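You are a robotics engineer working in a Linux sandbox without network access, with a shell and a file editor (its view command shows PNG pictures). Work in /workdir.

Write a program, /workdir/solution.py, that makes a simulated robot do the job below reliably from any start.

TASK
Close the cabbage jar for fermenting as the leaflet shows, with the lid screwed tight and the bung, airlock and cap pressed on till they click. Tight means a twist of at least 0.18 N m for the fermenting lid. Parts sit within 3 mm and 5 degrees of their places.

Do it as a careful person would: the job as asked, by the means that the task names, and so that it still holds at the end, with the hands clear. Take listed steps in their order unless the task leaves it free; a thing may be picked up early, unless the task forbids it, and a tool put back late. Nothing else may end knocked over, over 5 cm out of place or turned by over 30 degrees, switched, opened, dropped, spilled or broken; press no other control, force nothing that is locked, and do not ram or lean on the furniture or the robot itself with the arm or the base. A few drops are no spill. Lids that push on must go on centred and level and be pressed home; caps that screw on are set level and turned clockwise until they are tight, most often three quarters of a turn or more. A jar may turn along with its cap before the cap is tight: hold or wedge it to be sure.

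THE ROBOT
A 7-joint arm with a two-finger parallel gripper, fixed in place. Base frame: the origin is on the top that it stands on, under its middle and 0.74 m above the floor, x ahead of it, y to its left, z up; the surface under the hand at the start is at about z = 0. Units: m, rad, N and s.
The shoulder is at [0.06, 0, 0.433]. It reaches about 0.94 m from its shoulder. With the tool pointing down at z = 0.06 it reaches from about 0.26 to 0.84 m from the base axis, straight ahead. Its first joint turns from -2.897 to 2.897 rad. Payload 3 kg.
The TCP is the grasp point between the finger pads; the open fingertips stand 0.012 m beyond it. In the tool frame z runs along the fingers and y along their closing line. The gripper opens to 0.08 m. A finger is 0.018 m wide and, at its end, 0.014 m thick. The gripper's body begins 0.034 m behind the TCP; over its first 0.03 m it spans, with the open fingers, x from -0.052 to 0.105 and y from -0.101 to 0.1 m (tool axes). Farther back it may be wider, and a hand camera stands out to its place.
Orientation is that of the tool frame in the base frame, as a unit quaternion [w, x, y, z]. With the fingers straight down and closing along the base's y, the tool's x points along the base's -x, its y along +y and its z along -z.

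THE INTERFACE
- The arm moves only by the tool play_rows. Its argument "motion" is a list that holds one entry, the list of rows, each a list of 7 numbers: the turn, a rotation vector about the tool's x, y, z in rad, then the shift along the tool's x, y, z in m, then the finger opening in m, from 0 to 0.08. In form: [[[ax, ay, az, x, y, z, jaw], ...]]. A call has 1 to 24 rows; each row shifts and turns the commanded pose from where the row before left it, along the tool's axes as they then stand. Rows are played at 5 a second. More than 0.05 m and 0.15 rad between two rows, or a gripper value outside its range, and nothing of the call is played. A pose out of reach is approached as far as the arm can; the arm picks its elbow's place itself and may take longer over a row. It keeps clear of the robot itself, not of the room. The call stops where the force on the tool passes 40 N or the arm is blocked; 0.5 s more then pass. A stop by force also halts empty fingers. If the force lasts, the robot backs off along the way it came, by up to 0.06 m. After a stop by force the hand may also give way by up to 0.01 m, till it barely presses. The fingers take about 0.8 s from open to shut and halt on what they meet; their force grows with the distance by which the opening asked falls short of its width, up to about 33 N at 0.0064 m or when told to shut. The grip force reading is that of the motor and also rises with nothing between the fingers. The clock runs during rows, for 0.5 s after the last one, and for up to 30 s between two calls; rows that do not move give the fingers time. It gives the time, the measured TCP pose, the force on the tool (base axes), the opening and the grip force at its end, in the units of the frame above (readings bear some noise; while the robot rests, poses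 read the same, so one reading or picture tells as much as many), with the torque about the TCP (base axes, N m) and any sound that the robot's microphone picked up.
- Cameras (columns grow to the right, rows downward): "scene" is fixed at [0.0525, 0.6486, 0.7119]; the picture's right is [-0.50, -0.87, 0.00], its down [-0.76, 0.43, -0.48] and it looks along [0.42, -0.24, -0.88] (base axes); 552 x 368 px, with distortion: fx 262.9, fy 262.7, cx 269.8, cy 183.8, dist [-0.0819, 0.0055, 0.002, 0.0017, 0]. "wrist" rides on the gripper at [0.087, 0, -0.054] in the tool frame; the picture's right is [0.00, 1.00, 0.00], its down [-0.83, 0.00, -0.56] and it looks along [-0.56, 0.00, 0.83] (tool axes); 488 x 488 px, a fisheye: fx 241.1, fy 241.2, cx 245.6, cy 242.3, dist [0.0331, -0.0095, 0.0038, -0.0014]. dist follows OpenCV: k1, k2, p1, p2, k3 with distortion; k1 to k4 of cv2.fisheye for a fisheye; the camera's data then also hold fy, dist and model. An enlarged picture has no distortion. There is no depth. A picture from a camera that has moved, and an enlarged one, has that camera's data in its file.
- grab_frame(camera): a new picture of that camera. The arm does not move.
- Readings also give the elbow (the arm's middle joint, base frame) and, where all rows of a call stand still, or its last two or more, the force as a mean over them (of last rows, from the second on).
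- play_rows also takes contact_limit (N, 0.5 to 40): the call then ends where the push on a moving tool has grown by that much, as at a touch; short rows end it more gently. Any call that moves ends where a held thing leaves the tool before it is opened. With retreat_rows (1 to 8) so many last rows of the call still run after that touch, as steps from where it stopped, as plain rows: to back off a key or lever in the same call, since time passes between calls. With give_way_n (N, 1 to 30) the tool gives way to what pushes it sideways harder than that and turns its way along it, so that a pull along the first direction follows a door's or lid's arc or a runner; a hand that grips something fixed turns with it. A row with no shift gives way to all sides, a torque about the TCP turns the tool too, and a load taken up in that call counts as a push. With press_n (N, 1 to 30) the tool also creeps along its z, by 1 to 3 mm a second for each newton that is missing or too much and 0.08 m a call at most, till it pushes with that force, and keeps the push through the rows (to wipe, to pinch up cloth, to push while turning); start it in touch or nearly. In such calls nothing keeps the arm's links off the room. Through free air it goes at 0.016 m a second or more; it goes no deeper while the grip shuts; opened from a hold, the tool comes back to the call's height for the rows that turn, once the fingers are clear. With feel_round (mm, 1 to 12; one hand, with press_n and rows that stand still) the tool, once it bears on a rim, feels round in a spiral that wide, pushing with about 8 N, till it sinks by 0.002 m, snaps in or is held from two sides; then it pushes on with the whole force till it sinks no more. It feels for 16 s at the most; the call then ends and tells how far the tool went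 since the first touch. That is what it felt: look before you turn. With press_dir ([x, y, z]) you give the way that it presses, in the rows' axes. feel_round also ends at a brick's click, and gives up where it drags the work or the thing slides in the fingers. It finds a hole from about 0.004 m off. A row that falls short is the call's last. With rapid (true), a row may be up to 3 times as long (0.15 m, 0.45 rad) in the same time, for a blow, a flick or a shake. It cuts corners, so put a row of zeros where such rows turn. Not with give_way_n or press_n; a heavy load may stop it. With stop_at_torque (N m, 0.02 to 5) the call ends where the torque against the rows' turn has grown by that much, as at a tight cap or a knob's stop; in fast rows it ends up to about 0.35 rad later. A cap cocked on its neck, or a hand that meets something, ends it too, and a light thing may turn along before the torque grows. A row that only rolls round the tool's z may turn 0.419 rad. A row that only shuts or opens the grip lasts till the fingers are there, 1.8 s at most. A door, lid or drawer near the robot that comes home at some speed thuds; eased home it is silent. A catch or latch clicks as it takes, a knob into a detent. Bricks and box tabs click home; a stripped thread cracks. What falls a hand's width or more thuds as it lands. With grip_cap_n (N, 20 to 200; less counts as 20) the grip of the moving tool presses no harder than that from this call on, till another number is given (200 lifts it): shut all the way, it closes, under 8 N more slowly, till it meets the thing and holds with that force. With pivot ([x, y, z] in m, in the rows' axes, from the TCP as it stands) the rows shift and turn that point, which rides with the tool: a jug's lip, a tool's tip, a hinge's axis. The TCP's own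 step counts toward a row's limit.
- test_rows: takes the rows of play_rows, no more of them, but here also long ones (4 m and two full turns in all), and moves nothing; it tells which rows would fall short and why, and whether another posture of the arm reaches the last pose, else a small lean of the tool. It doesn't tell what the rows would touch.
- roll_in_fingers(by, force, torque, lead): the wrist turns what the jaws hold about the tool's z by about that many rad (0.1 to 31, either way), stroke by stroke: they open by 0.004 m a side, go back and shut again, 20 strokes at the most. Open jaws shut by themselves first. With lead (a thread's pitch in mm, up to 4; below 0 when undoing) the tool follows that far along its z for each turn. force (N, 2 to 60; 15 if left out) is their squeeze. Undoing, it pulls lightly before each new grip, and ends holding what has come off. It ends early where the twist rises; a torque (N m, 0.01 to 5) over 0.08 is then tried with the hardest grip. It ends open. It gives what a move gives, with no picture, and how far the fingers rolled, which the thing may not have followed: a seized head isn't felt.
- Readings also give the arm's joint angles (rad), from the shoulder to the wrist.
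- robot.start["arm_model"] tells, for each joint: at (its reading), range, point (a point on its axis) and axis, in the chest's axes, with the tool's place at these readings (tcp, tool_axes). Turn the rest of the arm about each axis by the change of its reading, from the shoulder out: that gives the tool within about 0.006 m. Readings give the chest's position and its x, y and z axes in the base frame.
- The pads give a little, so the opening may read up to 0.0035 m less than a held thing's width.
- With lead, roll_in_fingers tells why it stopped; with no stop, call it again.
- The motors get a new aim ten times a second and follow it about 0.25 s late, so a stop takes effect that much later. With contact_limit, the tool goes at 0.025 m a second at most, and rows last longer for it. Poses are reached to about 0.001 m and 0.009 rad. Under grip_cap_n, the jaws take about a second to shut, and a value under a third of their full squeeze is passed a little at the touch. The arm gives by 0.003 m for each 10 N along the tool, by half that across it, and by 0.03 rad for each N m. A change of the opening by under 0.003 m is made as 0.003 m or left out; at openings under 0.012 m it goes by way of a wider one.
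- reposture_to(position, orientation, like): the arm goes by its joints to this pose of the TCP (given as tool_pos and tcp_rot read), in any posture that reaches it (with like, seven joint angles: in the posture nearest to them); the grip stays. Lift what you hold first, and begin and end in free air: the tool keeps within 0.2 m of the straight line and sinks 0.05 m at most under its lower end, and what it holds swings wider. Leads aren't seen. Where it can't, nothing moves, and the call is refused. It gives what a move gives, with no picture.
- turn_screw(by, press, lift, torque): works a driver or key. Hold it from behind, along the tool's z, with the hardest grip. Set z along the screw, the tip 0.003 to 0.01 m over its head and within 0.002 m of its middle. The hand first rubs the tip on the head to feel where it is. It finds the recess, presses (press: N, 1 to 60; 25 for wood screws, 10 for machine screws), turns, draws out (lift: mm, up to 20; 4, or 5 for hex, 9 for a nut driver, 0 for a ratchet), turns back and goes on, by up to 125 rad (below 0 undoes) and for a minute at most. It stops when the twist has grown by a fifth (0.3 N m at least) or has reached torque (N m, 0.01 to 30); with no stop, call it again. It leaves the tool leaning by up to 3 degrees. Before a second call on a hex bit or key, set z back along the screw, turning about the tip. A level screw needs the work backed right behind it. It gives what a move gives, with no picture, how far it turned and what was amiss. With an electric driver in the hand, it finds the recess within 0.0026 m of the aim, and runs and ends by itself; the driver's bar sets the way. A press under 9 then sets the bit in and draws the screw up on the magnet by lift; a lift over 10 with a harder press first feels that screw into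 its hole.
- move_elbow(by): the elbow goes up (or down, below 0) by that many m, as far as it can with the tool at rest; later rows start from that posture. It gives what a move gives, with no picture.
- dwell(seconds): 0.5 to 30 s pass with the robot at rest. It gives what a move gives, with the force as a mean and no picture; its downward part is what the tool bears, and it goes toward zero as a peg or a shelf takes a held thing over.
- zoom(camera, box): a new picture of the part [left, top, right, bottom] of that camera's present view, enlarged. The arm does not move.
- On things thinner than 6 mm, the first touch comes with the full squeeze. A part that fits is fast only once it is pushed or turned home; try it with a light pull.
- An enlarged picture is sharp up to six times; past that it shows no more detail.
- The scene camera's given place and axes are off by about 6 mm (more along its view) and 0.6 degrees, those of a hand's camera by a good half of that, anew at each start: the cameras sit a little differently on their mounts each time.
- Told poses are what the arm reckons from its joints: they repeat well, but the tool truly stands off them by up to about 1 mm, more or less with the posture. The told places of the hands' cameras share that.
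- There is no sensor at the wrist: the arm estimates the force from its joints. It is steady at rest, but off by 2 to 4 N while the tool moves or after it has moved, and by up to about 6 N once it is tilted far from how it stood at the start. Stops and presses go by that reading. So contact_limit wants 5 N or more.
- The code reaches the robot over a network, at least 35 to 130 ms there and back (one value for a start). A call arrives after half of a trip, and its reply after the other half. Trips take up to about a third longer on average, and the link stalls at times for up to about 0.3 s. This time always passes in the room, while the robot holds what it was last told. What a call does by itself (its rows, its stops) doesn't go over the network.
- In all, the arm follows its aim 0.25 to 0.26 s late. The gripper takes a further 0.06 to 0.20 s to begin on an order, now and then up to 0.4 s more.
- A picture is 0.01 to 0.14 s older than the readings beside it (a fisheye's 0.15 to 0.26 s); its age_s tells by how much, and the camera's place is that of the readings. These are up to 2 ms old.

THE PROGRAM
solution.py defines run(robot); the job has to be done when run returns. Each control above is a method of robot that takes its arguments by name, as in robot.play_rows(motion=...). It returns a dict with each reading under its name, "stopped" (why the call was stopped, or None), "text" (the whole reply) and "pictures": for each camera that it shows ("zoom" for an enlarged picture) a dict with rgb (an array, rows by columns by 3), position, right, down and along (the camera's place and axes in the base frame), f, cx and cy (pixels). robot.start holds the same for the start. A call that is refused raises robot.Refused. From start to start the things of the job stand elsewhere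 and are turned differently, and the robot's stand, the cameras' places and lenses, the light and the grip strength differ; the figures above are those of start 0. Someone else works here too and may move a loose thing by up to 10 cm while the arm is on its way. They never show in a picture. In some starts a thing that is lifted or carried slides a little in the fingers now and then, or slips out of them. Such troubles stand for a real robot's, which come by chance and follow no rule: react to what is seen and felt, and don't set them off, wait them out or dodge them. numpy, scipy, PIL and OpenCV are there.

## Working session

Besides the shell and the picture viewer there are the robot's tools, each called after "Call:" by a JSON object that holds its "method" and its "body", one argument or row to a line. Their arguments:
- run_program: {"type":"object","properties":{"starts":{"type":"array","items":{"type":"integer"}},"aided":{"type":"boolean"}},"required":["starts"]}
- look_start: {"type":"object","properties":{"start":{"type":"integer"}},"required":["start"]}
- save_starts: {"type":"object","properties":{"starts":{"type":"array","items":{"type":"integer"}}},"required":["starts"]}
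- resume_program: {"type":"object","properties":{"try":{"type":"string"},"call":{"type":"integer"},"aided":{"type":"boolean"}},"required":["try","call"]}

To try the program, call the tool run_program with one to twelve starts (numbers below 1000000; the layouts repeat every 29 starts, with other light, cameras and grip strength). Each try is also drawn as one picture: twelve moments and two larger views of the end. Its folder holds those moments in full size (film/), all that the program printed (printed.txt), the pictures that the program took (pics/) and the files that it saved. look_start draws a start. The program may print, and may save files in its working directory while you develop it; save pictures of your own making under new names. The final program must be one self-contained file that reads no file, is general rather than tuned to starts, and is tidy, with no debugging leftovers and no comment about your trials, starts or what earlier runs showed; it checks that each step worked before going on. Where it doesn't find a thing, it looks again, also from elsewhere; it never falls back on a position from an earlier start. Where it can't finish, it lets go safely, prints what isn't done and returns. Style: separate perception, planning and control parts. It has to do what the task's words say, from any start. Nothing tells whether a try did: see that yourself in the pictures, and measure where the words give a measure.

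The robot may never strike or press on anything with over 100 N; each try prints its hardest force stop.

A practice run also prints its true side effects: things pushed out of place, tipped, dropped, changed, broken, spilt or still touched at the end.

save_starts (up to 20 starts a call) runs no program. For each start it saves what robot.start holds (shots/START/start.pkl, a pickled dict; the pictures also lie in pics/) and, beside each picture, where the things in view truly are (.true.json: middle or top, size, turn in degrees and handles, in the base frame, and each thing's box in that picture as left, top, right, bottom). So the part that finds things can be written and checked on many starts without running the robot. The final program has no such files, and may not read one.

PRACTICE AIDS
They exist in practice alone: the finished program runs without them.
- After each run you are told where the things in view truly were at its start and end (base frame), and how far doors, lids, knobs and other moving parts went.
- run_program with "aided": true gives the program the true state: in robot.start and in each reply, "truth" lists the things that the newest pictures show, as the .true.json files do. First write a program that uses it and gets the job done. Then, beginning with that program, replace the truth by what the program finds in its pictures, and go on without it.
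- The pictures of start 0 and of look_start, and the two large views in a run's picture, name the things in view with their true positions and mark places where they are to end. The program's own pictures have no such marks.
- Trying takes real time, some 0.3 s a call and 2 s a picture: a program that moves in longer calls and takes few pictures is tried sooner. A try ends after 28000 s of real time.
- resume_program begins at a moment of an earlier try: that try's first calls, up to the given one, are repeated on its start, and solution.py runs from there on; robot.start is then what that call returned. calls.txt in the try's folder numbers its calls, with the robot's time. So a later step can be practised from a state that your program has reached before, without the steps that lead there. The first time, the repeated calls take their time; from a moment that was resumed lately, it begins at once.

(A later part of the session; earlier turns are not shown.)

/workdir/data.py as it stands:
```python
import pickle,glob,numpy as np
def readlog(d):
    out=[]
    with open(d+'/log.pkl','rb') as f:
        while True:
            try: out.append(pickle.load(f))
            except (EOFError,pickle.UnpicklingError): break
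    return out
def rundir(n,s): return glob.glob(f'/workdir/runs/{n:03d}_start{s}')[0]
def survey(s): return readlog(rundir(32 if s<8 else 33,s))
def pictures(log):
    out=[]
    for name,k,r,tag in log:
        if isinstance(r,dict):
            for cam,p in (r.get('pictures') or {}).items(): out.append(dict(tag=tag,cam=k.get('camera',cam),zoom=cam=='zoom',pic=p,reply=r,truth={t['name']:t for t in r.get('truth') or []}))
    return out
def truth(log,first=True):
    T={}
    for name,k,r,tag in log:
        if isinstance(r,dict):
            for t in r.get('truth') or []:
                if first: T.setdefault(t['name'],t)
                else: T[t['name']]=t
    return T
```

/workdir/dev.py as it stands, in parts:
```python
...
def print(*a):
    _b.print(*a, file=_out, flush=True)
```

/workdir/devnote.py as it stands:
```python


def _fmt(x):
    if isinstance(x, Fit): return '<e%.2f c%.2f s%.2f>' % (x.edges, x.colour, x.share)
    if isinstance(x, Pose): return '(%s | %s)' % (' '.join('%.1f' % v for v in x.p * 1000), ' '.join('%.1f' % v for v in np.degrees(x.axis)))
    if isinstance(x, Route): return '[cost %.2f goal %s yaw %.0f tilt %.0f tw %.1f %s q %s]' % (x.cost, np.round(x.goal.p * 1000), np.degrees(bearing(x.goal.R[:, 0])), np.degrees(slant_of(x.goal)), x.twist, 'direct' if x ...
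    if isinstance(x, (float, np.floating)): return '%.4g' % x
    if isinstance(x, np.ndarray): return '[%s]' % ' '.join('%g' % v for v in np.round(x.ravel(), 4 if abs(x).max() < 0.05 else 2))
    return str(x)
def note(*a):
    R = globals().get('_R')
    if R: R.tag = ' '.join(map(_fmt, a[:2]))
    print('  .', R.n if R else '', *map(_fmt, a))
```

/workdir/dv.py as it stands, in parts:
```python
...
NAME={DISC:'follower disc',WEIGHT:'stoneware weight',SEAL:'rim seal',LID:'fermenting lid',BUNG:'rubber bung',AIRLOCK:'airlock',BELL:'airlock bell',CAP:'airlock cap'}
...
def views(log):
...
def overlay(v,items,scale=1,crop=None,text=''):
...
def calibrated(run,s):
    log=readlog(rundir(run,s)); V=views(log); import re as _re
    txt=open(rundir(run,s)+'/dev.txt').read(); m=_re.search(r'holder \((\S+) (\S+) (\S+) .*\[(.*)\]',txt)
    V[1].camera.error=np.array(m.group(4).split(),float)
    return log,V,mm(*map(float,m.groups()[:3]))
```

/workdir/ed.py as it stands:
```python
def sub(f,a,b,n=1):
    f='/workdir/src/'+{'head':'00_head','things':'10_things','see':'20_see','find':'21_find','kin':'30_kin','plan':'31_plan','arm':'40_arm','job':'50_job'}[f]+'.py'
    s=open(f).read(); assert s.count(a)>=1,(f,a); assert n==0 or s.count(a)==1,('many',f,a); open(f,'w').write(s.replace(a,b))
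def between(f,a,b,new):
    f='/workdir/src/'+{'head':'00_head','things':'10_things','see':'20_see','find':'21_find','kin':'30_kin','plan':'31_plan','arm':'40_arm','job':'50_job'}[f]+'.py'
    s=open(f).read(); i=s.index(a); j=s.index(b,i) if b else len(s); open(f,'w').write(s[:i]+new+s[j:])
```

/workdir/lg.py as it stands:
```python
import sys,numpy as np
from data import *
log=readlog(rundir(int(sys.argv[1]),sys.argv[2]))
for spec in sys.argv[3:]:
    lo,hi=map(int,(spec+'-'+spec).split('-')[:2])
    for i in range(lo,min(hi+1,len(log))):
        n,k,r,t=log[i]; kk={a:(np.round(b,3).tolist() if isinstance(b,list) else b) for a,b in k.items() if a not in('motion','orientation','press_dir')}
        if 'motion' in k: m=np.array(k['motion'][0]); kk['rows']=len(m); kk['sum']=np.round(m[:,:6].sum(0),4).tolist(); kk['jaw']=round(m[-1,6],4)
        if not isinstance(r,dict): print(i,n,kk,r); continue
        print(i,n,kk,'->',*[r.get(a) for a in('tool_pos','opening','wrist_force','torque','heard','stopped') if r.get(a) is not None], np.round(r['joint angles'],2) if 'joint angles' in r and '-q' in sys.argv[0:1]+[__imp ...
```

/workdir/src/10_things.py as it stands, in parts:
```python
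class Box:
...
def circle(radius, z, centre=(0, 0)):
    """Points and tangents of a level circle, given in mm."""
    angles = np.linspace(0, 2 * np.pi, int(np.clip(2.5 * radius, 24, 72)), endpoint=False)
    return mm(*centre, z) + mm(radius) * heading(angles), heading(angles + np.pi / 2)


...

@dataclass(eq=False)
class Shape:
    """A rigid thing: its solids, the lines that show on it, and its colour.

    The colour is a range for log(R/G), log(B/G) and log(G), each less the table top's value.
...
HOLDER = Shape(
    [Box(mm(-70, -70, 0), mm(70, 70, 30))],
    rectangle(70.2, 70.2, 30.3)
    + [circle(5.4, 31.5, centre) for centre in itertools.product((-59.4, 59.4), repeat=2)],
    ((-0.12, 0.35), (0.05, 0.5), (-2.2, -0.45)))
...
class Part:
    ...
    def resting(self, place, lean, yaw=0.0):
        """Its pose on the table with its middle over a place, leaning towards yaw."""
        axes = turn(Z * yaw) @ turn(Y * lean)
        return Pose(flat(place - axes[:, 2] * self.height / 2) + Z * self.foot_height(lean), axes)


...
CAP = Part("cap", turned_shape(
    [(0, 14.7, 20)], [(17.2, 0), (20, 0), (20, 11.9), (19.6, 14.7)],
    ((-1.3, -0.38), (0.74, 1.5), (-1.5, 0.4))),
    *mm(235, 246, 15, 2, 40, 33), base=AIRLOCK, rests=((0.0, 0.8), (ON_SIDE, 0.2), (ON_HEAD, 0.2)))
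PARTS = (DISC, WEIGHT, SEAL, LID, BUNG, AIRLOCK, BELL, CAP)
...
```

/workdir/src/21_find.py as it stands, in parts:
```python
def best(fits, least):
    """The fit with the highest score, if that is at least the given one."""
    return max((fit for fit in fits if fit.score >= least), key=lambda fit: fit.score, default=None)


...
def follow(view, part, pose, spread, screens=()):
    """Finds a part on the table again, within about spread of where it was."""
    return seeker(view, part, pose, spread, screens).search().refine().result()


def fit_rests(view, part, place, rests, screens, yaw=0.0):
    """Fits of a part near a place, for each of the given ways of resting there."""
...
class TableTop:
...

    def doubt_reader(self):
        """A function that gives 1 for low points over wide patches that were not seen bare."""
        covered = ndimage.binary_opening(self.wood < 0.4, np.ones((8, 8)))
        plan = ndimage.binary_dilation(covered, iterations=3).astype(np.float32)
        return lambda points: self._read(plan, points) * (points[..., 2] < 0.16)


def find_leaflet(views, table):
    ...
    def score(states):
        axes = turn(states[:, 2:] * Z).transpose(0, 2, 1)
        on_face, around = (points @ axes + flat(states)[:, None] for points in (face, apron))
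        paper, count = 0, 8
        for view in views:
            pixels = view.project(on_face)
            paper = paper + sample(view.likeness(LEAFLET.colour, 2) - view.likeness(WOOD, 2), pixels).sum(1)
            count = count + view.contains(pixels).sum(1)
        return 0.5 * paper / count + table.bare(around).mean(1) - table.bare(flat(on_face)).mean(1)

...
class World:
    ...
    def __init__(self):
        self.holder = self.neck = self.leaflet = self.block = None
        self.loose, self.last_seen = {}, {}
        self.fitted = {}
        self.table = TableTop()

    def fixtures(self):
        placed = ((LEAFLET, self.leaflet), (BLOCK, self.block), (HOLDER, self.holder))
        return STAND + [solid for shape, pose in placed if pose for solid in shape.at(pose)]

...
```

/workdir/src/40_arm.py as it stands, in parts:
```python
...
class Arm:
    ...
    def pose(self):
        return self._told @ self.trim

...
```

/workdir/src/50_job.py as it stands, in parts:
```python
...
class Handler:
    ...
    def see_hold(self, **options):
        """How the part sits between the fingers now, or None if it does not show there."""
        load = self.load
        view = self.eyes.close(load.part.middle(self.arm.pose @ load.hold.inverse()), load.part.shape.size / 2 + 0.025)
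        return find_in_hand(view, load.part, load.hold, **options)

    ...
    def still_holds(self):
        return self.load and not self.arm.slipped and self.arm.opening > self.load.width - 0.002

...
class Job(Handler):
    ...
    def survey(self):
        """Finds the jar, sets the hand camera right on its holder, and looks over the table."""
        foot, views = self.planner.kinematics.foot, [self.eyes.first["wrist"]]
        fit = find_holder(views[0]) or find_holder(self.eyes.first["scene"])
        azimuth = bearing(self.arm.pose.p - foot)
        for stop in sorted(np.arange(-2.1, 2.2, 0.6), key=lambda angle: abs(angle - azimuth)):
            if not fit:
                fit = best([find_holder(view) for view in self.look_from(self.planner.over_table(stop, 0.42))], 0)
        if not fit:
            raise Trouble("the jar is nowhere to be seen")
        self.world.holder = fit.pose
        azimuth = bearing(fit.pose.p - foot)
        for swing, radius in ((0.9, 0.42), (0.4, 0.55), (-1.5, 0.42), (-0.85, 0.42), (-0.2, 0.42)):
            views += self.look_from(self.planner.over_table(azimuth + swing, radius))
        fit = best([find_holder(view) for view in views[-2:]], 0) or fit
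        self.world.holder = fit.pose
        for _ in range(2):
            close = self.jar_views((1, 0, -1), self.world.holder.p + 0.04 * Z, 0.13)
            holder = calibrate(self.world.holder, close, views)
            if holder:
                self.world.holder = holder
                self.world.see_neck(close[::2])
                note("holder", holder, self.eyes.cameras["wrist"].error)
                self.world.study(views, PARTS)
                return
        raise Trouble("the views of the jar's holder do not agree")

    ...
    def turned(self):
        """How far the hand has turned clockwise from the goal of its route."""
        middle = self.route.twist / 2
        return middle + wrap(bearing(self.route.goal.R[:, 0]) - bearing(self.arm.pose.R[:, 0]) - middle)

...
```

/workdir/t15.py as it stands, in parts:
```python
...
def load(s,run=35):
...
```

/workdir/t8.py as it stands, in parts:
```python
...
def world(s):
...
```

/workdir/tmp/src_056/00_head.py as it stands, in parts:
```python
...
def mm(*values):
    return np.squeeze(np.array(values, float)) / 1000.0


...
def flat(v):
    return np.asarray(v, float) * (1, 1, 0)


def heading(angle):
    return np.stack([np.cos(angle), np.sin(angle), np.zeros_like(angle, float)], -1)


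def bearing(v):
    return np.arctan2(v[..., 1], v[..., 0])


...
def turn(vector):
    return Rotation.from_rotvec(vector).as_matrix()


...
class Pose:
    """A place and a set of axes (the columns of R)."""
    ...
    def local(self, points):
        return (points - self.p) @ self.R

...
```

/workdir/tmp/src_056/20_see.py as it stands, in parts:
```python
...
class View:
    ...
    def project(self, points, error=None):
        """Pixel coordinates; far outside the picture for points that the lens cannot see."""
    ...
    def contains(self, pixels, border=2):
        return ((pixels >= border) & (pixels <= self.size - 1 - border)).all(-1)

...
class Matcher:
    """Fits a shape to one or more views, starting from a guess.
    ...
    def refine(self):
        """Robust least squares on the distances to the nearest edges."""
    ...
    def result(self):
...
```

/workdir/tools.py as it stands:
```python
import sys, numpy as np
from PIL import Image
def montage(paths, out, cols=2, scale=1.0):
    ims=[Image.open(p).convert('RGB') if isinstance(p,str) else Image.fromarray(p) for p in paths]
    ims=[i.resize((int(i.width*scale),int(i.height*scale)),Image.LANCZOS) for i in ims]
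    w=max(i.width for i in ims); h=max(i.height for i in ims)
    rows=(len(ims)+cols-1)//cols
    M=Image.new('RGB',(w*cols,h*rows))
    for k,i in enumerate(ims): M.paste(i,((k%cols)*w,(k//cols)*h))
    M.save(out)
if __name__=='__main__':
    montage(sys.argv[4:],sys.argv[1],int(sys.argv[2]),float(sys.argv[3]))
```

View /workdir/tmp/m1.png

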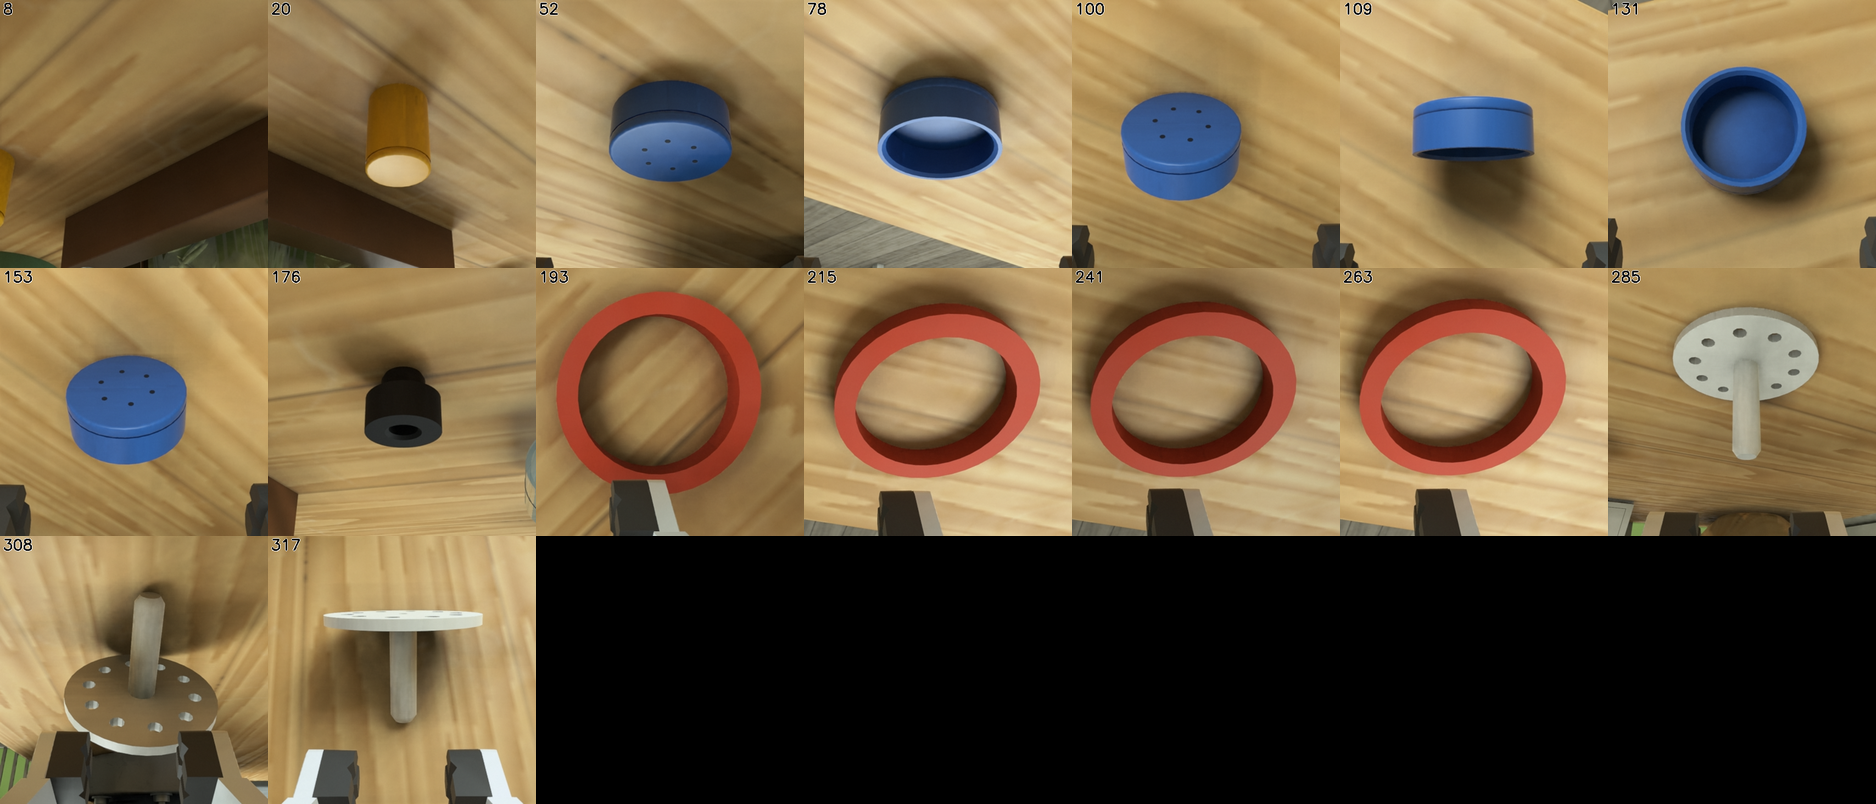

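```bash
cd /workdir; python lg.py 57 8 35-43 176-181 | cut -c1-330
```

```text
35 play_rows {'rows': 10, 'sum': [0.0, 0.0, 0.0, 0.2395, -0.0014, -0.164], 'jaw': np.float64(0.039)} -> [0.4779, -0.0553, 0.3482] 0.0391 [0.4, 1.6, 1.9] [0.18, 0.03, -0.07]  
36 reposture_to {'position': [0.476, -0.168, 0.33], 'like': [-0.375, 0.095, 0.187, 2.228, -0.517, 1.331, -0.169]} -> [0.4754, -0.1687, 0.3297] 0.0391 [3.2, 2.0, 1.8] [-0.1, 0.39, 0.07]  
37 reposture_to {'position': [0.535, -0.153, 0.349], 'like': [-0.72, 0.488, 0.242, 1.699, 0.394, 1.835, 0.52]} -> [0.5348, -0.1537, 0.3495] 0.0391 [1.2, 1.3, 1.0] [-0.3, -0.19, -0.09]  
38 test_rows {'rows': 8, 'sum': [0.0002, 0.0002, 0.0054, -0.2496, -0.0006, 0.2153], 'jaw': np.float64(0.039)} ->  every row is in reach
39 dwell {'seconds': 0.5} -> [0.535, -0.1538, 0.3495] 0.0391 [1.0, 1.3, 0.9] [-0.3, -0.24, -0.11]  
40 grab_frame {'camera': 'wrist'} ->  
41 play_rows {'rows': 9, 'sum': [-0.0013, -0.0029, -0.0005, -0.2126, 0.0002, 0.1363], 'jaw': np.float64(0.038)} -> [0.5352, -0.154, 0.1331] 0.0391 [0.7, 1.6, 0.1] [-0.24, -0.12, -0.1] stopped in row 9: the arm was blocked (hand on something outside); the commanded pose is now the measured one  
42 play_rows {'rows': 1, 'sum': [0.0, 0.0, 0.0, 0.0, 0.0, 0.0], 'jaw': np.float64(0.038)} -> [0.5348, -0.1537, 0.1333] 0.0391 [0.2, 1.9, 0.3] [-0.31, -0.18, -0.11]  
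43 play_rows {'rows': 8, 'sum': [0.0, 0.0, 0.0, 0.1825, 0.0005, -0.1154], 'jaw': np.float64(0.038)} -> [0.5356, -0.1535, 0.3484] 0.0391 [0.0, 1.7, 0.5] [-0.28, -0.2, -0.27]  
176 zoom {'camera': 'wrist', 'box': [175, 161, 313, 300]} ->  
177 play_rows {'rows': 2, 'sum': [-0.0011, -0.0011, 0.0004, 0.0006, -0.0004, 0.0227], 'jaw': np.float64(0.041)} -> [0.4257, 0.0527, 0.0565] 0.0407 [0.9, 2.4, 2.1] [-0.42, -0.19, 0.01]  
178 play_rows {'contact_limit': 9, 'rows': 3, 'sum': [-0.0001, 0.0006, 0.0001, 0.0, 0.0007, 0.0248], 'jaw': np.float64(0.041)} -> [0.4185, 0.0631, 0.0348] 0.0407 [0.6, 0.8, 0.2] [-0.16, -0.09, 0.07]  
179 play_rows {'contact_limit': 9, 'rows': 1, 'sum': [-0.0001, 0.0006, 0.0001, 0.0002, -0.0003, 0.0079], 'jaw': np.float64(0.041)} -> [0.4169, 0.0662, 0.0275] 0.0407 [1.4, 1.3, 0.9] [-0.19, -0.04, 0.08]  
180 play_rows {'rows': 1, 'sum': [0.0, 0.0, 0.0, 0.0, 0.0, 0.0], 'jaw': np.float64(0.0215)} -> [0.4168, 0.0662, 0.0275] 0.0216 [1.7, 1.2, 0.9] [-0.19, -0.01, 0.09]  
181 play_rows {'rows': 4, 'sum': [0.0, 0.0, 0.0, -0.0, -0.0, -0.0554], 'jaw': np.float64(0.0215)} -> [0.4189, 0.0617, 0.0366] 0.0216 [1.1, 0.3, 1.6] [-0.17, -0.04, -0.07] stopped in row 1: the held thing left the tool; the commanded pose is now the measured one  
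```

```bash
cd /workdir; ls runs/057_start8/ runs/057_start8/film; python - <<'E'
from dv import *
log,V0,h=calibrated(56,8)
V=views(readlog(rundir(57,8))); 
for v in V: v.camera=V0[1].camera if v.cam=='wrist' else v.camera
v=[v for v in V if v.n==78][0]; c=np.array(v.truth['airlock cap']['centre'])
ims=[]
for lean in (0,np.pi):
  for sp in (0.008,0.002):
    f=follow(v,CAP,CAP.resting(c,lean),sp); print(lean,sp,S._fmt(f),S._fmt(f.pose)); ims.append(overlay(v,[(CAP.shape,f.pose)],crop=(c,0.03,400)))
ims.append(cv2.resize(V0[0].rgb if V0[0].cam=='scene' else V0[1].rgb,(600,400)))
ims=[np.hstack(ims[:4]),np.hstack([ims[4],cv2.resize([v for v in V if v.n==40][0].rgb,(400,400)),np.zeros((400,600,3),np.uint8)])]
cv2.imwrite('tmp/m1.png',np.vstack(ims)[...,::-1])
E
```

```text
runs/057_start8/:
calls.txt
dev.txt
film
film.png
log.pkl
pics
printed.txt
solution.py

runs/057_start8/film:
00_0s.png
01_30s.png
02_59s.png
03_83s.png
04_115s.png
05_147s.png
06_218s.png
07_271s.png
08_338s.png
09_419s.png
10_518s.png
11_634s.png
0 0.008 <e0.59 c0.46 s1.00> (307.5 427.3 0.0 | 0.0 0.0 57.3)
0 0.002 <e0.59 c0.46 s1.00> (307.5 427.3 0.0 | 0.0 0.0 57.3)
3.141592653589793 0.008 <e0.61 c0.29 s1.00> (308.6 427.3 14.7 | 0.0 0.0 -57.3)
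3.141592653589793 0.002 <e0.61 c0.29 s1.00> (308.6 427.3 14.7 | 0.0 0.0 -57.3)
```

View /workdir/tmp/m1.png

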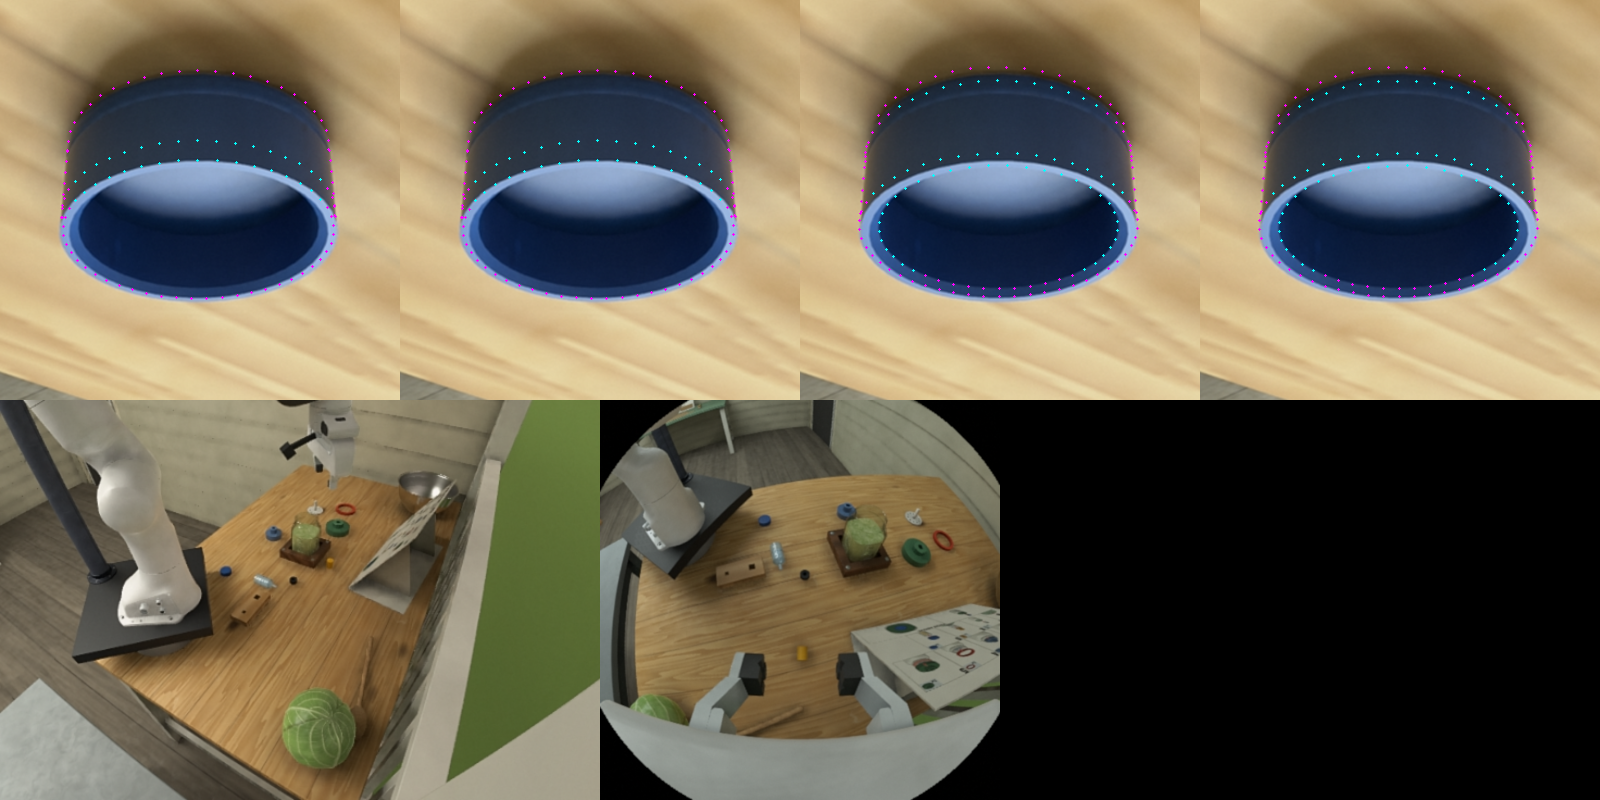

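```bash
cd /workdir; python - <<'E'
from t8 import *
ims=[]
for s in range(15):
    w,k=world(s); im=(np.dstack([w.table.wood]*3)*200).astype(np.uint8).copy()
    px=lambda p:tuple(np.round(p[:2]/0.01+110).astype(int).tolist())
    for p in PARTS: cv2.circle(im,px(w.loose[p].p),2,(255,0,0),-1)
    cv2.circle(im,px(w.holder.p),5,(0,160,0),-1); cv2.circle(im,px(k.foot),4,(0,0,255),-1)
    cv2.line(im,px(w.leaflet@(X*.21)),px(w.leaflet@(-X*.21)),(255,0,255),2)
    ims.append(cv2.resize(im[::-1],None,fx=1.6,fy=1.6))
montage(ims,'tmp/m1.png',5,1)
E
```

```text
(no output)
```

View /workdir/tmp/m1.png

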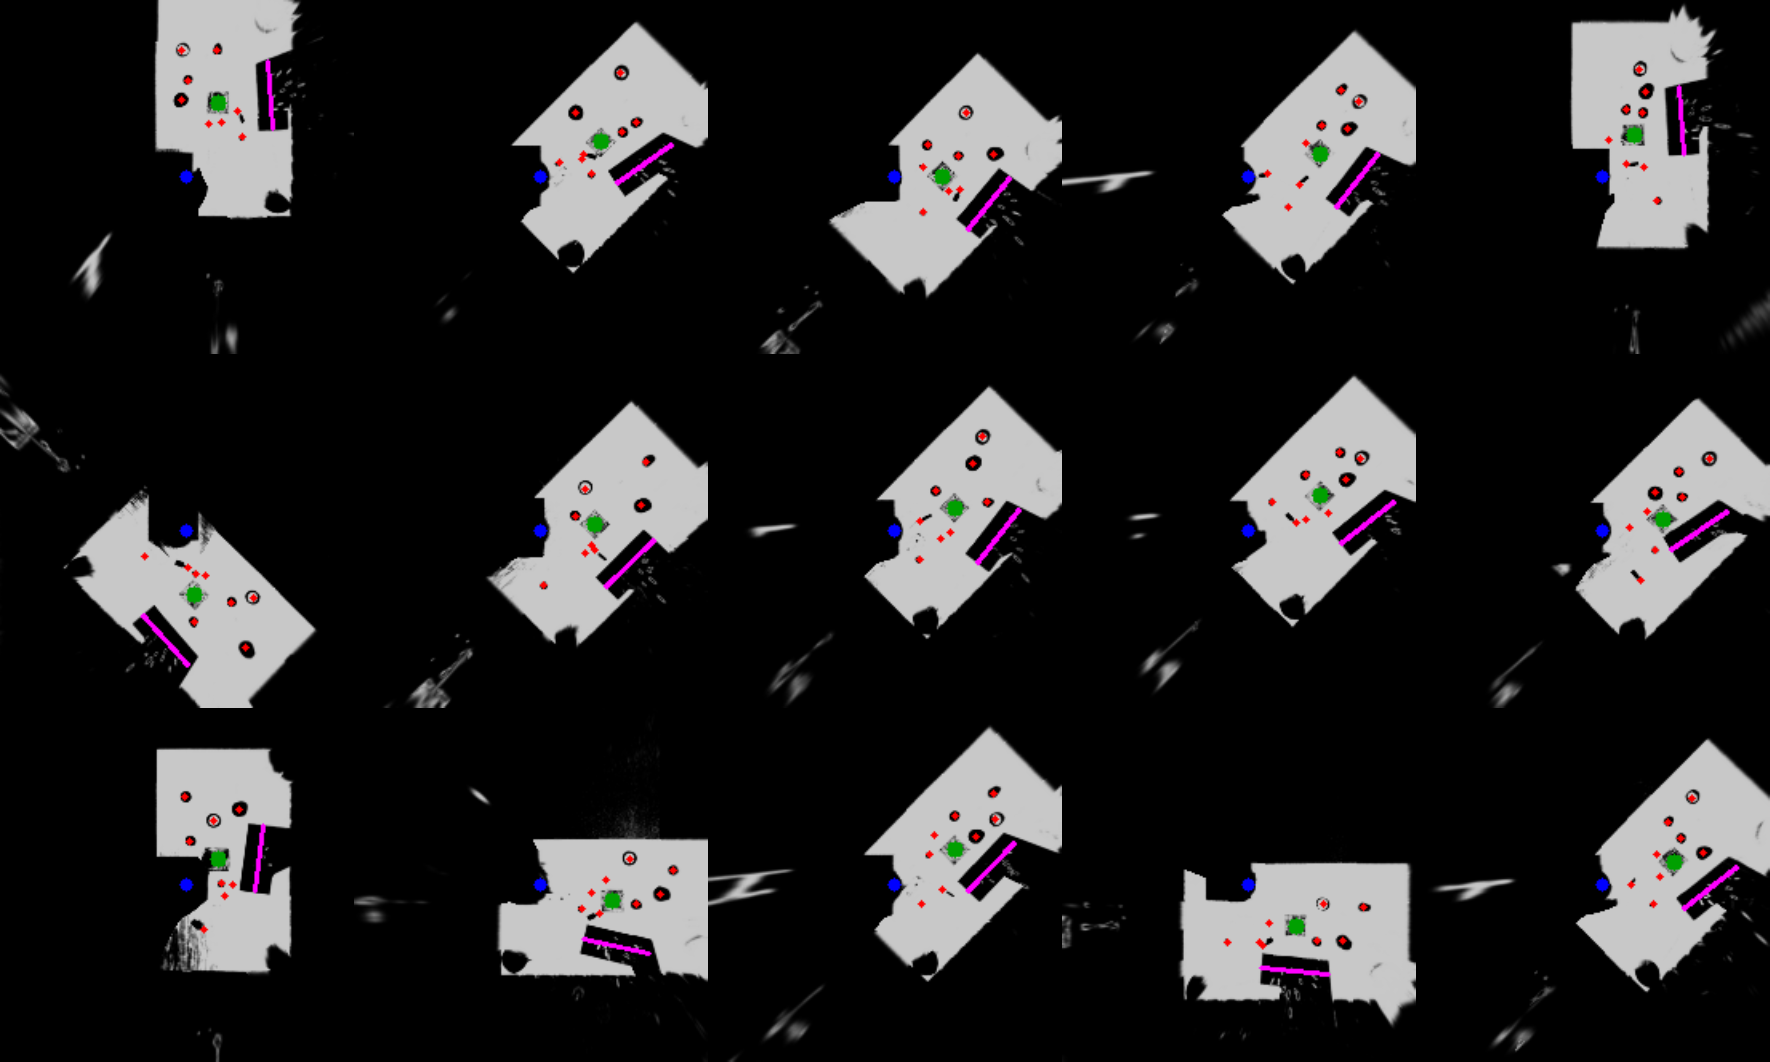

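```bash
cd /workdir; cat > e7.py <<'E'
from ed import *
sub('find','''    def doubt_reader(self):''','''    def edge(self, bearing_about):
        """A pose on the straight edge of the table that lies in about the given direction, x outwards."""
        labels, _ = ndimage.label(self.wood > 0.5)
        cells = self.cells[labels == np.bincount(labels[labels > 0]).argmax()]
        yaws, middle = bearing_about + np.linspace(-0.6, 0.6, 49), cells.mean(0)
        reaches = np.percentile((cells - middle) @ heading(yaws).T, 97, 0) + 0.03
        yaw = yaws[reaches.argmin()]
        return Pose(middle + reaches.min() * heading(yaw), turn(Z * yaw))

    def doubt_reader(self):''')
sub('find','self.holder = self.neck = self.leaflet = self.block = None','self.holder = self.neck = self.leaflet = self.block = self.wall = None')
sub('find','(HOLDER, self.holder))','(HOLDER, self.holder), (WALL, self.wall))')
sub('find','''        for view in views:
            self.block =''','''        if self.leaflet:
            self.wall = self.table.edge(bearing(self.leaflet.R[:, 1]))
        for view in views:
            self.block =''')
sub('things','''

@dataclass(eq=False)
class Part:''','''WALL = Shape([Box((0, -2, 0), (0.5, 2, 2))], [])


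@dataclass(eq=False)
class Part:''')
sub('job','(-1.5, 0.42), (-0.85','(-1.5, 0.38), (-0.85')
sub('job','''        return self.load and not self.arm.slipped and self.arm.opening > self.load.width - 0.002''','''        """A slip that the robot told of is checked by eye: a lightly held part can set off a false alarm."""
        return (self.load and self.arm.opening > self.load.width - 0.002
                and (not self.arm.slipped or self.see_hold()))''')
E
python e7.py; python - <<'E'
from t8 import *
for s in range(15):
    w,k=world(s); n=w.leaflet.R[:,1]; 
    if n@(w.leaflet.p-w.holder.p)<0: n=-n
    e=w.table.edge(bearing(n)); print(s,'yaw %.1f'%np.degrees(bearing(e.R[:,0])),'holder %.0f'%np.degrees(bearing(w.holder.R[:,0])),'d holder %.3f foot %.2f'%(-e.local(w.holder.p)[0],-e.local(k.foot)[0]),end=' | ')
E
cat > t30.py <<'E'
from dv import *
from lib import _fmt
import pickle
def dataset():
    out=[]
    for run,s,cal in [(46,i,46) for i in range(6)]+[(56,i,56) for i in (6,7,8,9)]+[(55,4,46),(57,8,56)]+EXTRA:
        _,V0,h=calibrated(cal,s); log=readlog(rundir(run,s)); V=views(log)
        calls={int(l.split()[1]):l.split('close look ')[1].split(' <')[0] for l in open(rundir(run,s)+'/dev.txt') if 'close look' in l}
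        for v in V:
            if v.n in calls and v.zoom:
                v.camera=V0[1].camera; p=[p for p in PARTS if p.name==calls[v.n]][0]; t=v.truth.get(NAME[p])
                if t and v.contains(v.project(np.array(t['centre'])),100): out.append((run,s,v,p,t))
    return out
EXTRA=[]
if __name__=='__main__':
  for run,s,v,p,t in dataset():
    if len(p.rests)<2: continue
    c=np.array(t['centre'])+[0.001,-0.001,0]; lean=np.radians(t['tilt']); true=min(p.rests,key=lambda r:abs(r[0]-lean))[0]
    fits=fit_rests(v,p,c,p.rests,()); 
    rel=[Matcher([v],p.shape,f.pose,(.001,.001,.001,.015,.015,.015),pivot=p.middle(f.pose)).refine().result() for f in fits]
    def m(F,key):
        a=max(key(F[i]) for i,f in enumerate(fits) if abs(f.pose.lean-true)<.01); b=max(key(F[i]) for i,f in enumerate(fits) if abs(f.pose.lean-true)>.01); return a,b
    r=[m(fits,lambda f:f.score),m(fits,lambda f:f.edges),m(rel,lambda f:f.score),m(rel,lambda f:f.edges)]
    if true>0 or min(a-b for a,b in r)<0.15 or r[1][0]<0.7: print(run,s,v.n,p.name[-6:],t['tilt'],*['%.2f/%.2f'%x for x in r])
E
echo; python t30.py
```

```text
0 yaw 2.6 holder -90 d holder 0.467 foot 0.68 | 1 yaw -37.8 holder -135 d holder 0.449 foot 0.61 | 2 yaw -40.0 holder -135 d holder 0.457 foot 0.69 | 3 yaw -35.1 holder -135 d holder 0.427 foot 0.71 | 4 yaw 2.6 holder -90 d holder 0.464 foot 0.67 | 5 yaw -129.0 holder 135 d holder 0.455 foot 0.73 | 6 yaw -40.7 holder -135 d holder 0.461 foot 0.69 | 7 yaw -39.4 holder -135 d holder 0.445 foot 0.64 | 8 yaw -33.8 holder -135 d holder 0.417 foot 0.67 | 9 yaw -39.2 holder -135 d holder 0.453 foot 0.70 | 10 yaw 4.9 holder -90 d holder 0.452 foot 0.66 | 11 yaw -87.2 holder -180 d holder 0.462 foot 0.59 | 12 yaw -36.8 holder -135 d holder 0.448 foot 0.62 | 13 yaw -92.1 holder -180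 d holder 0.477 foot 0.72 | 14 yaw -34.8 holder -135 d holder 0.428 foot 0.71 | 
46 1 33 r disc 0 0.74/0.36 0.61/0.34 0.90/0.36 0.88/0.34
46 1 67 weight 0 0.66/0.41 0.67/0.37 0.79/0.39 0.95/0.34
46 1 102 m seal 0 0.85/0.73 0.73/0.47 0.99/0.79 1.00/0.61
46 1 441 bell 0 0.90/0.76 0.84/0.71 0.97/0.82 0.98/0.72
46 1 463 bell 0 0.91/0.79 0.84/0.75 0.95/0.80 0.92/0.77
46 1 497 cap 0 0.77/0.66 0.81/0.59 0.81/0.65 0.88/0.58
46 3 363 bell 0 0.88/0.76 0.89/0.80 0.89/0.75 0.89/0.79
46 3 385 bell 0 0.97/0.82 0.95/0.76 0.97/0.84 0.95/0.74
46 3 419 cap 0 0.78/0.66 0.82/0.58 0.80/0.66 0.86/0.58
46 5 435 bell 0 0.93/0.79 0.91/0.76 0.97/0.82 0.98/0.82
46 5 469 cap 0 0.78/0.64 0.86/0.58 0.81/0.63 0.91/0.58
56 7 331 bell 0 0.92/0.75 0.87/0.69 0.94/0.80 0.91/0.77
56 8 325 bell 0 0.89/0.76 0.98/0.80 0.90/0.75 0.98/0.79
56 9 459 bell 89 0.99/0.32 0.99/0.29 0.97/0.32 0.98/0.29
56 9 471 bell 89 0.98/0.29 0.97/0.26 0.98/0.30 0.97/0.27
56 9 483 bell 89 0.97/0.33 0.95/0.29 0.97/0.33 0.96/0.29
56 9 495 bell 89 0.98/0.25 0.99/0.22 0.97/0.27 0.98/0.23
56 9 507 bell 89 0.98/0.28 0.96/0.25 0.98/0.28 0.97/0.25
56 9 519 bell 89 0.99/0.26 0.99/0.24 0.97/0.27 0.97/0.25
56 9 532 bell 89 0.93/0.39 0.92/0.30 0.95/0.45 0.96/0.38
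56 9 544 bell 89 0.93/0.43 0.92/0.33 0.94/0.46 0.94/0.40
56 9 553 bell 89 0.92/0.46 0.90/0.36 0.95/0.45 0.96/0.36
56 9 568 bell 89 0.86/0.24 0.74/0.29 0.91/0.26 0.83/0.29
56 9 580 bell 89 0.89/0.27 0.84/0.23 0.88/0.27 0.80/0.23
56 9 592 bell 89 0.85/0.27 0.74/0.25 0.88/0.27 0.81/0.24
56 9 604 bell 89 0.84/0.27 0.74/0.23 0.87/0.27 0.81/0.24
56 9 616 bell 89 0.88/0.27 0.82/0.23 0.88/0.26 0.79/0.23
56 9 628 bell 89 0.85/0.24 0.73/0.21 0.88/0.26 0.78/0.22
56 9 641 bell 89 0.91/0.24 0.89/0.28 0.96/0.26 0.97/0.31
56 9 653 bell 89 0.92/0.24 0.91/0.30 0.96/0.26 0.98/0.32
56 9 665 bell 89 0.91/0.24 0.89/0.28 0.96/0.25 0.98/0.30
56 9 677 bell 89 0.92/0.24 0.90/0.28 0.96/0.25 0.97/0.30
56 9 689 bell 89 0.92/0.23 0.92/0.27 0.96/0.27 0.98/0.31
56 9 701 bell 89 0.92/0.27 0.91/0.30 0.96/0.27 0.98/0.30
55 4 93 bung 58 0.94/0.64 0.88/0.40 0.94/0.64 0.89/0.39
57 8 20 bell 0 0.78/0.62 0.84/0.71 0.81/0.61 0.87/0.69
57 8 78 cap 180 0.45/0.53 0.61/0.60 0.47/0.54 0.64/0.61
57 8 100 cap 90 0.85/0.27 0.86/0.19 0.86/0.27 0.87/0.20
57 8 109 cap 90 0.79/0.15 0.90/0.15 0.74/0.15 0.81/0.17
57 8 153 cap 90 0.83/0.27 0.83/0.20 0.84/0.27 0.86/0.20
57 8 308 r disc 123 0.64/0.10 0.97/0.11 0.63/0.10 0.97/0.10
57 8 317 r disc 123 0.86/0.13 0.97/0.14 0.87/0.12 0.98/0.14
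```

```bash
cd /workdir; cat > e8.py <<'E'
from ed import *
between('find','    def edge(self','    def doubt_reader','''    def edge_behind(self, pose):
        """A pose on the table's edge that runs behind a pose, roughly along its x; x points outwards."""
        cells, marks = self.cells[self.wood > 0.5] - flat(pose.p), np.arange(0, 0.4, self.CELL)
        yaws = bearing(pose.R[:, 1]) + np.linspace(-0.6, 0.6, 61)
        counts = np.array([np.histogram(cells @ heading(yaw), marks)[0] for yaw in yaws], float)
        drops = ndimage.correlate1d(counts, (1, 1, 1, -1, -1, -1), mode="nearest")
        i, j = np.unravel_index(drops.argmax(), drops.shape)
        return Pose(flat(pose.p) + marks[j] * heading(yaws[i]), turn(Z * yaws[i]))

''')
sub('find','self.table.edge(bearing(self.leaflet.R[:, 1]))','self.table.edge_behind(self.leaflet)')
E
python e8.py; python - <<'E'
from t8 import *
for s in range(15):
    w,k=world(s); n=w.leaflet.R[:,1]; 
    if n@(w.leaflet.p-w.holder.p)<0: w.leaflet=w.leaflet.turned(Z*np.pi)
    e=w.table.edge_behind(w.leaflet); print(s,'yaw %.1f'%np.degrees(bearing(e.R[:,0])),'d %.3f foot %.2f'%(-e.local(w.holder.p)[0],-e.local(k.foot)[0]),end=' | ')
print()
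_,V0,h=calibrated(56,8); V=views(readlog(rundir(57,8))); ims=[]
for v in V:
    if v.n in (78,131,109):
        v.camera=V0[1].camera; t=v.truth['airlock cap']; c=np.array(t['centre']); print(t['size'],t['centre'],t.get('foot_top_z'))
        f=best(fit_rests(v,CAP,c,CAP.rests[1:],()),0); ims.append(overlay(v,[(CAP.shape,f.pose)],crop=(c,0.024,620)))
cv2.imwrite('tmp/m1.png',np.hstack(ims)[...,::-1])
E
```

```text
0 yaw -0.6 d 0.463 foot 0.65 | 1 yaw -44.7 d 0.459 foot 0.57 | 2 yaw -44.6 d 0.464 foot 0.68 | 3 yaw -43.7 d 0.458 foot 0.68 | 4 yaw 0.6 d 0.468 foot 0.67 | 5 yaw -134.4 d 0.460 foot 0.71 | 6 yaw -45.0 d 0.467 foot 0.68 | 7 yaw -44.9 d 0.467 foot 0.63 | 8 yaw -45.3 d 0.458 foot 0.62 | 9 yaw -44.7 d 0.456 foot 0.67 | 10 yaw 0.0 d 0.460 foot 0.66 | 11 yaw -90.4 d 0.461 foot 0.56 | 12 yaw -44.0 d 0.460 foot 0.58 | 13 yaw -90.4 d 0.462 foot 0.71 | 14 yaw -44.0 d 0.454 foot 0.67 | 
[0.04, 0.04, 0.015] [0.307, 0.427, 0.008] [0.0, 0.015]
[0.04, 0.04, 0.015] [0.281, 0.433, 0.02] [-0.003, 0.043]Traceback (most recent call last):
  File "<stdin>", line 10, in <module>
KeyError: 'airlock cap'
```

View /workdir/tmp/m1.png

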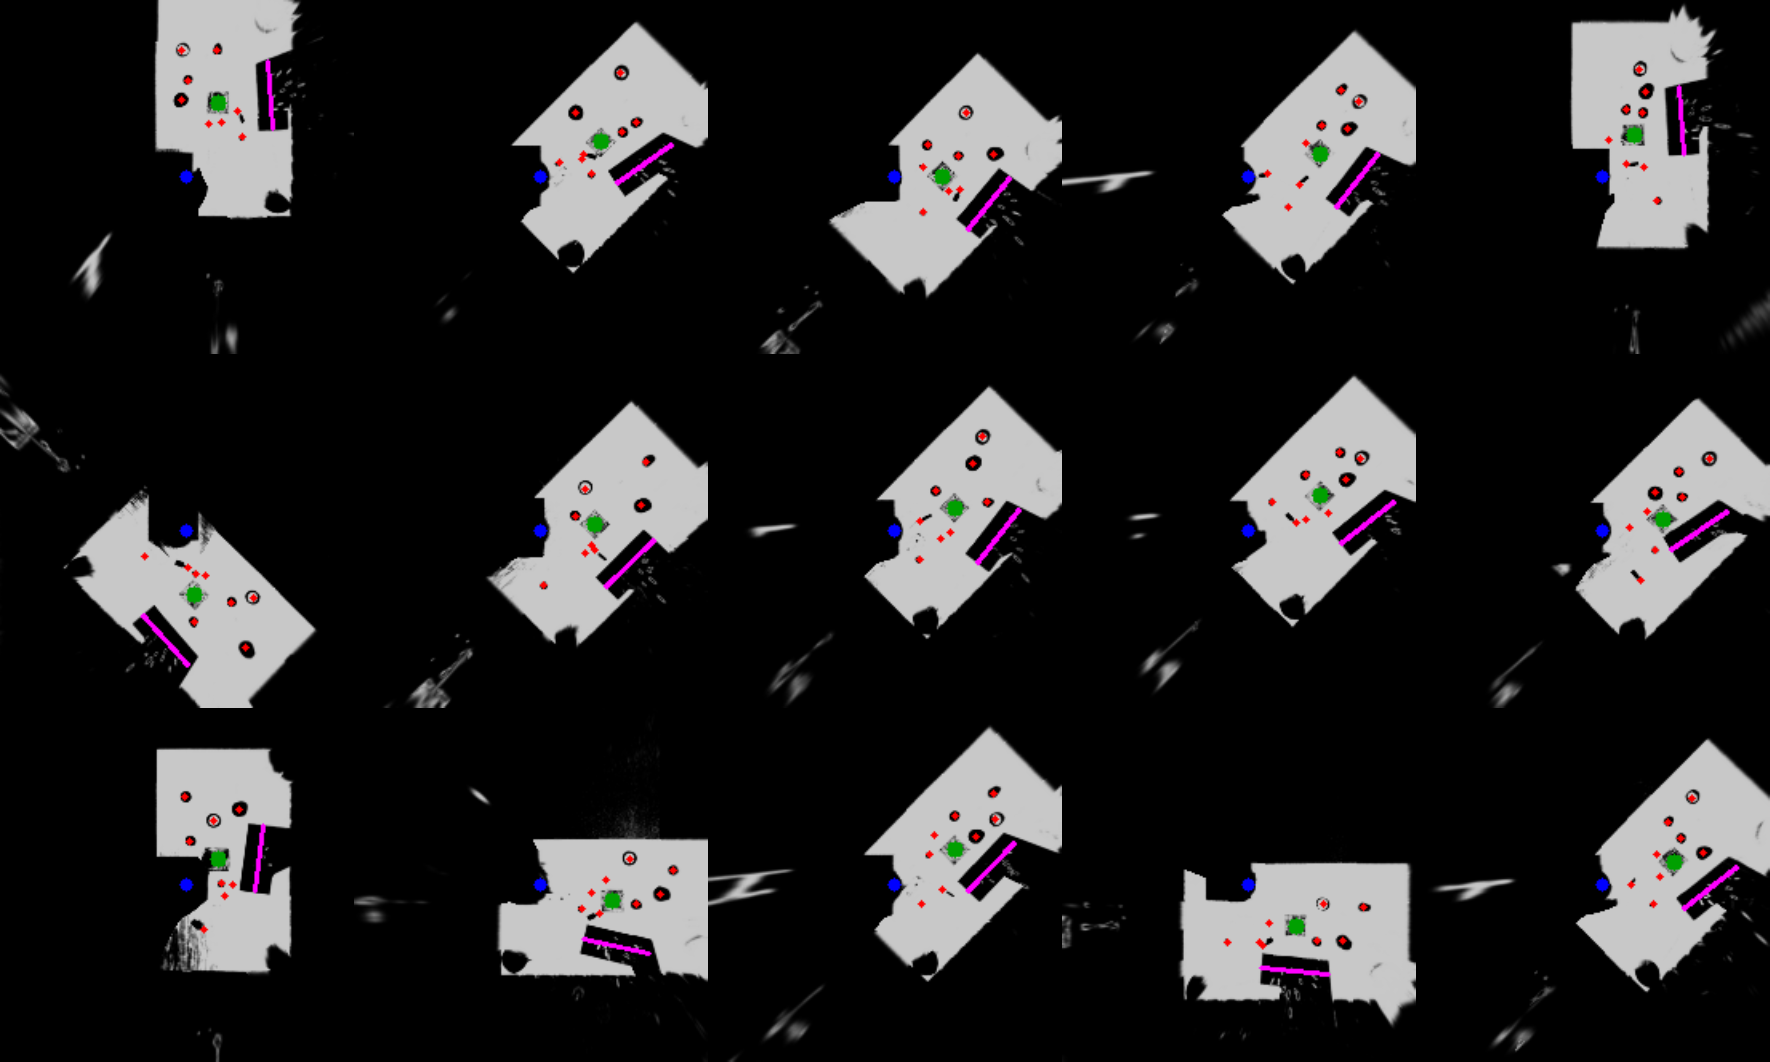

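```bash
cd /workdir; cat > e8.py <<'E'
from ed import *
sub('find','''    def edge_behind(self, pose):
        """A pose on the table's edge that runs behind a pose, roughly along its x; x points outwards."""
        cells, marks = self.cells[self.wood > 0.5] - flat(pose.p), np.arange(0, 0.4, self.CELL)
        yaws = bearing(pose.R[:, 1]) + np.linspace(-0.6, 0.6, 61)
''','''    def edge(self, place, way):
        """A pose on the edge of the table that lies roughly this way from a place; x points outwards."""
        cells, marks = self.cells[self.wood > 0.5] - place, np.arange(0, 0.4, self.CELL)
        yaws = bearing(way) + np.linspace(-0.6, 0.6, 61)
''')
sub('find','Pose(flat(pose.p) + marks[j]','Pose(place + marks[j]')
sub('find','''            self.wall = self.table.edge_behind(self.leaflet)''','''            place, across = self.leaflet.p, self.leaflet.R[:, 1]
            self.wall = self.table.edge(place, across * np.sign(across @ (place - self.holder.p)))''')
E
python e8.py; cat > t31.py <<'E'
from t8 import *
_,V0,h=calibrated(56,8); V=views(readlog(rundir(57,8))); ims=[]
for v in V:
    if v.n in (78,131,109):
        v.camera=V0[1].camera; c={78:mm(307,427,8),131:mm(279,442,8),109:mm(281,433,20)}[v.n]
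        F=fit_rests(v,CAP,c,CAP.rests,()); print([S._fmt(f) for f in F]);f=best(F[1:],0); ims.append(overlay(v,[(CAP.shape,f.pose)],crop=(c,0.024,620)))
cv2.imwrite('tmp/m1.png',np.hstack(ims)[...,::-1])
E
python t31.py
```

```text
['<e0.59 c0.46 s1.00>', '<e0.24 c0.17 s1.00>', '<e0.24 c0.14 s1.00>', '<e0.22 c0.21 s1.00>', '<e0.61 c0.29 s1.00>']
['<e0.12 c0.16 s1.00>', '<e0.90 c0.69 s1.00>', '<e0.90 c0.69 s1.00>', '<e0.81 c0.61 s1.00>', '<e0.12 c0.20 s1.00>']
['<e0.61 c0.81 s1.00>', '<e0.21 c0.25 s1.00>', '<e0.22 c0.26 s1.00>', '<e0.20 c0.28 s1.00>', '<e0.98 c0.82 s1.00>']
```

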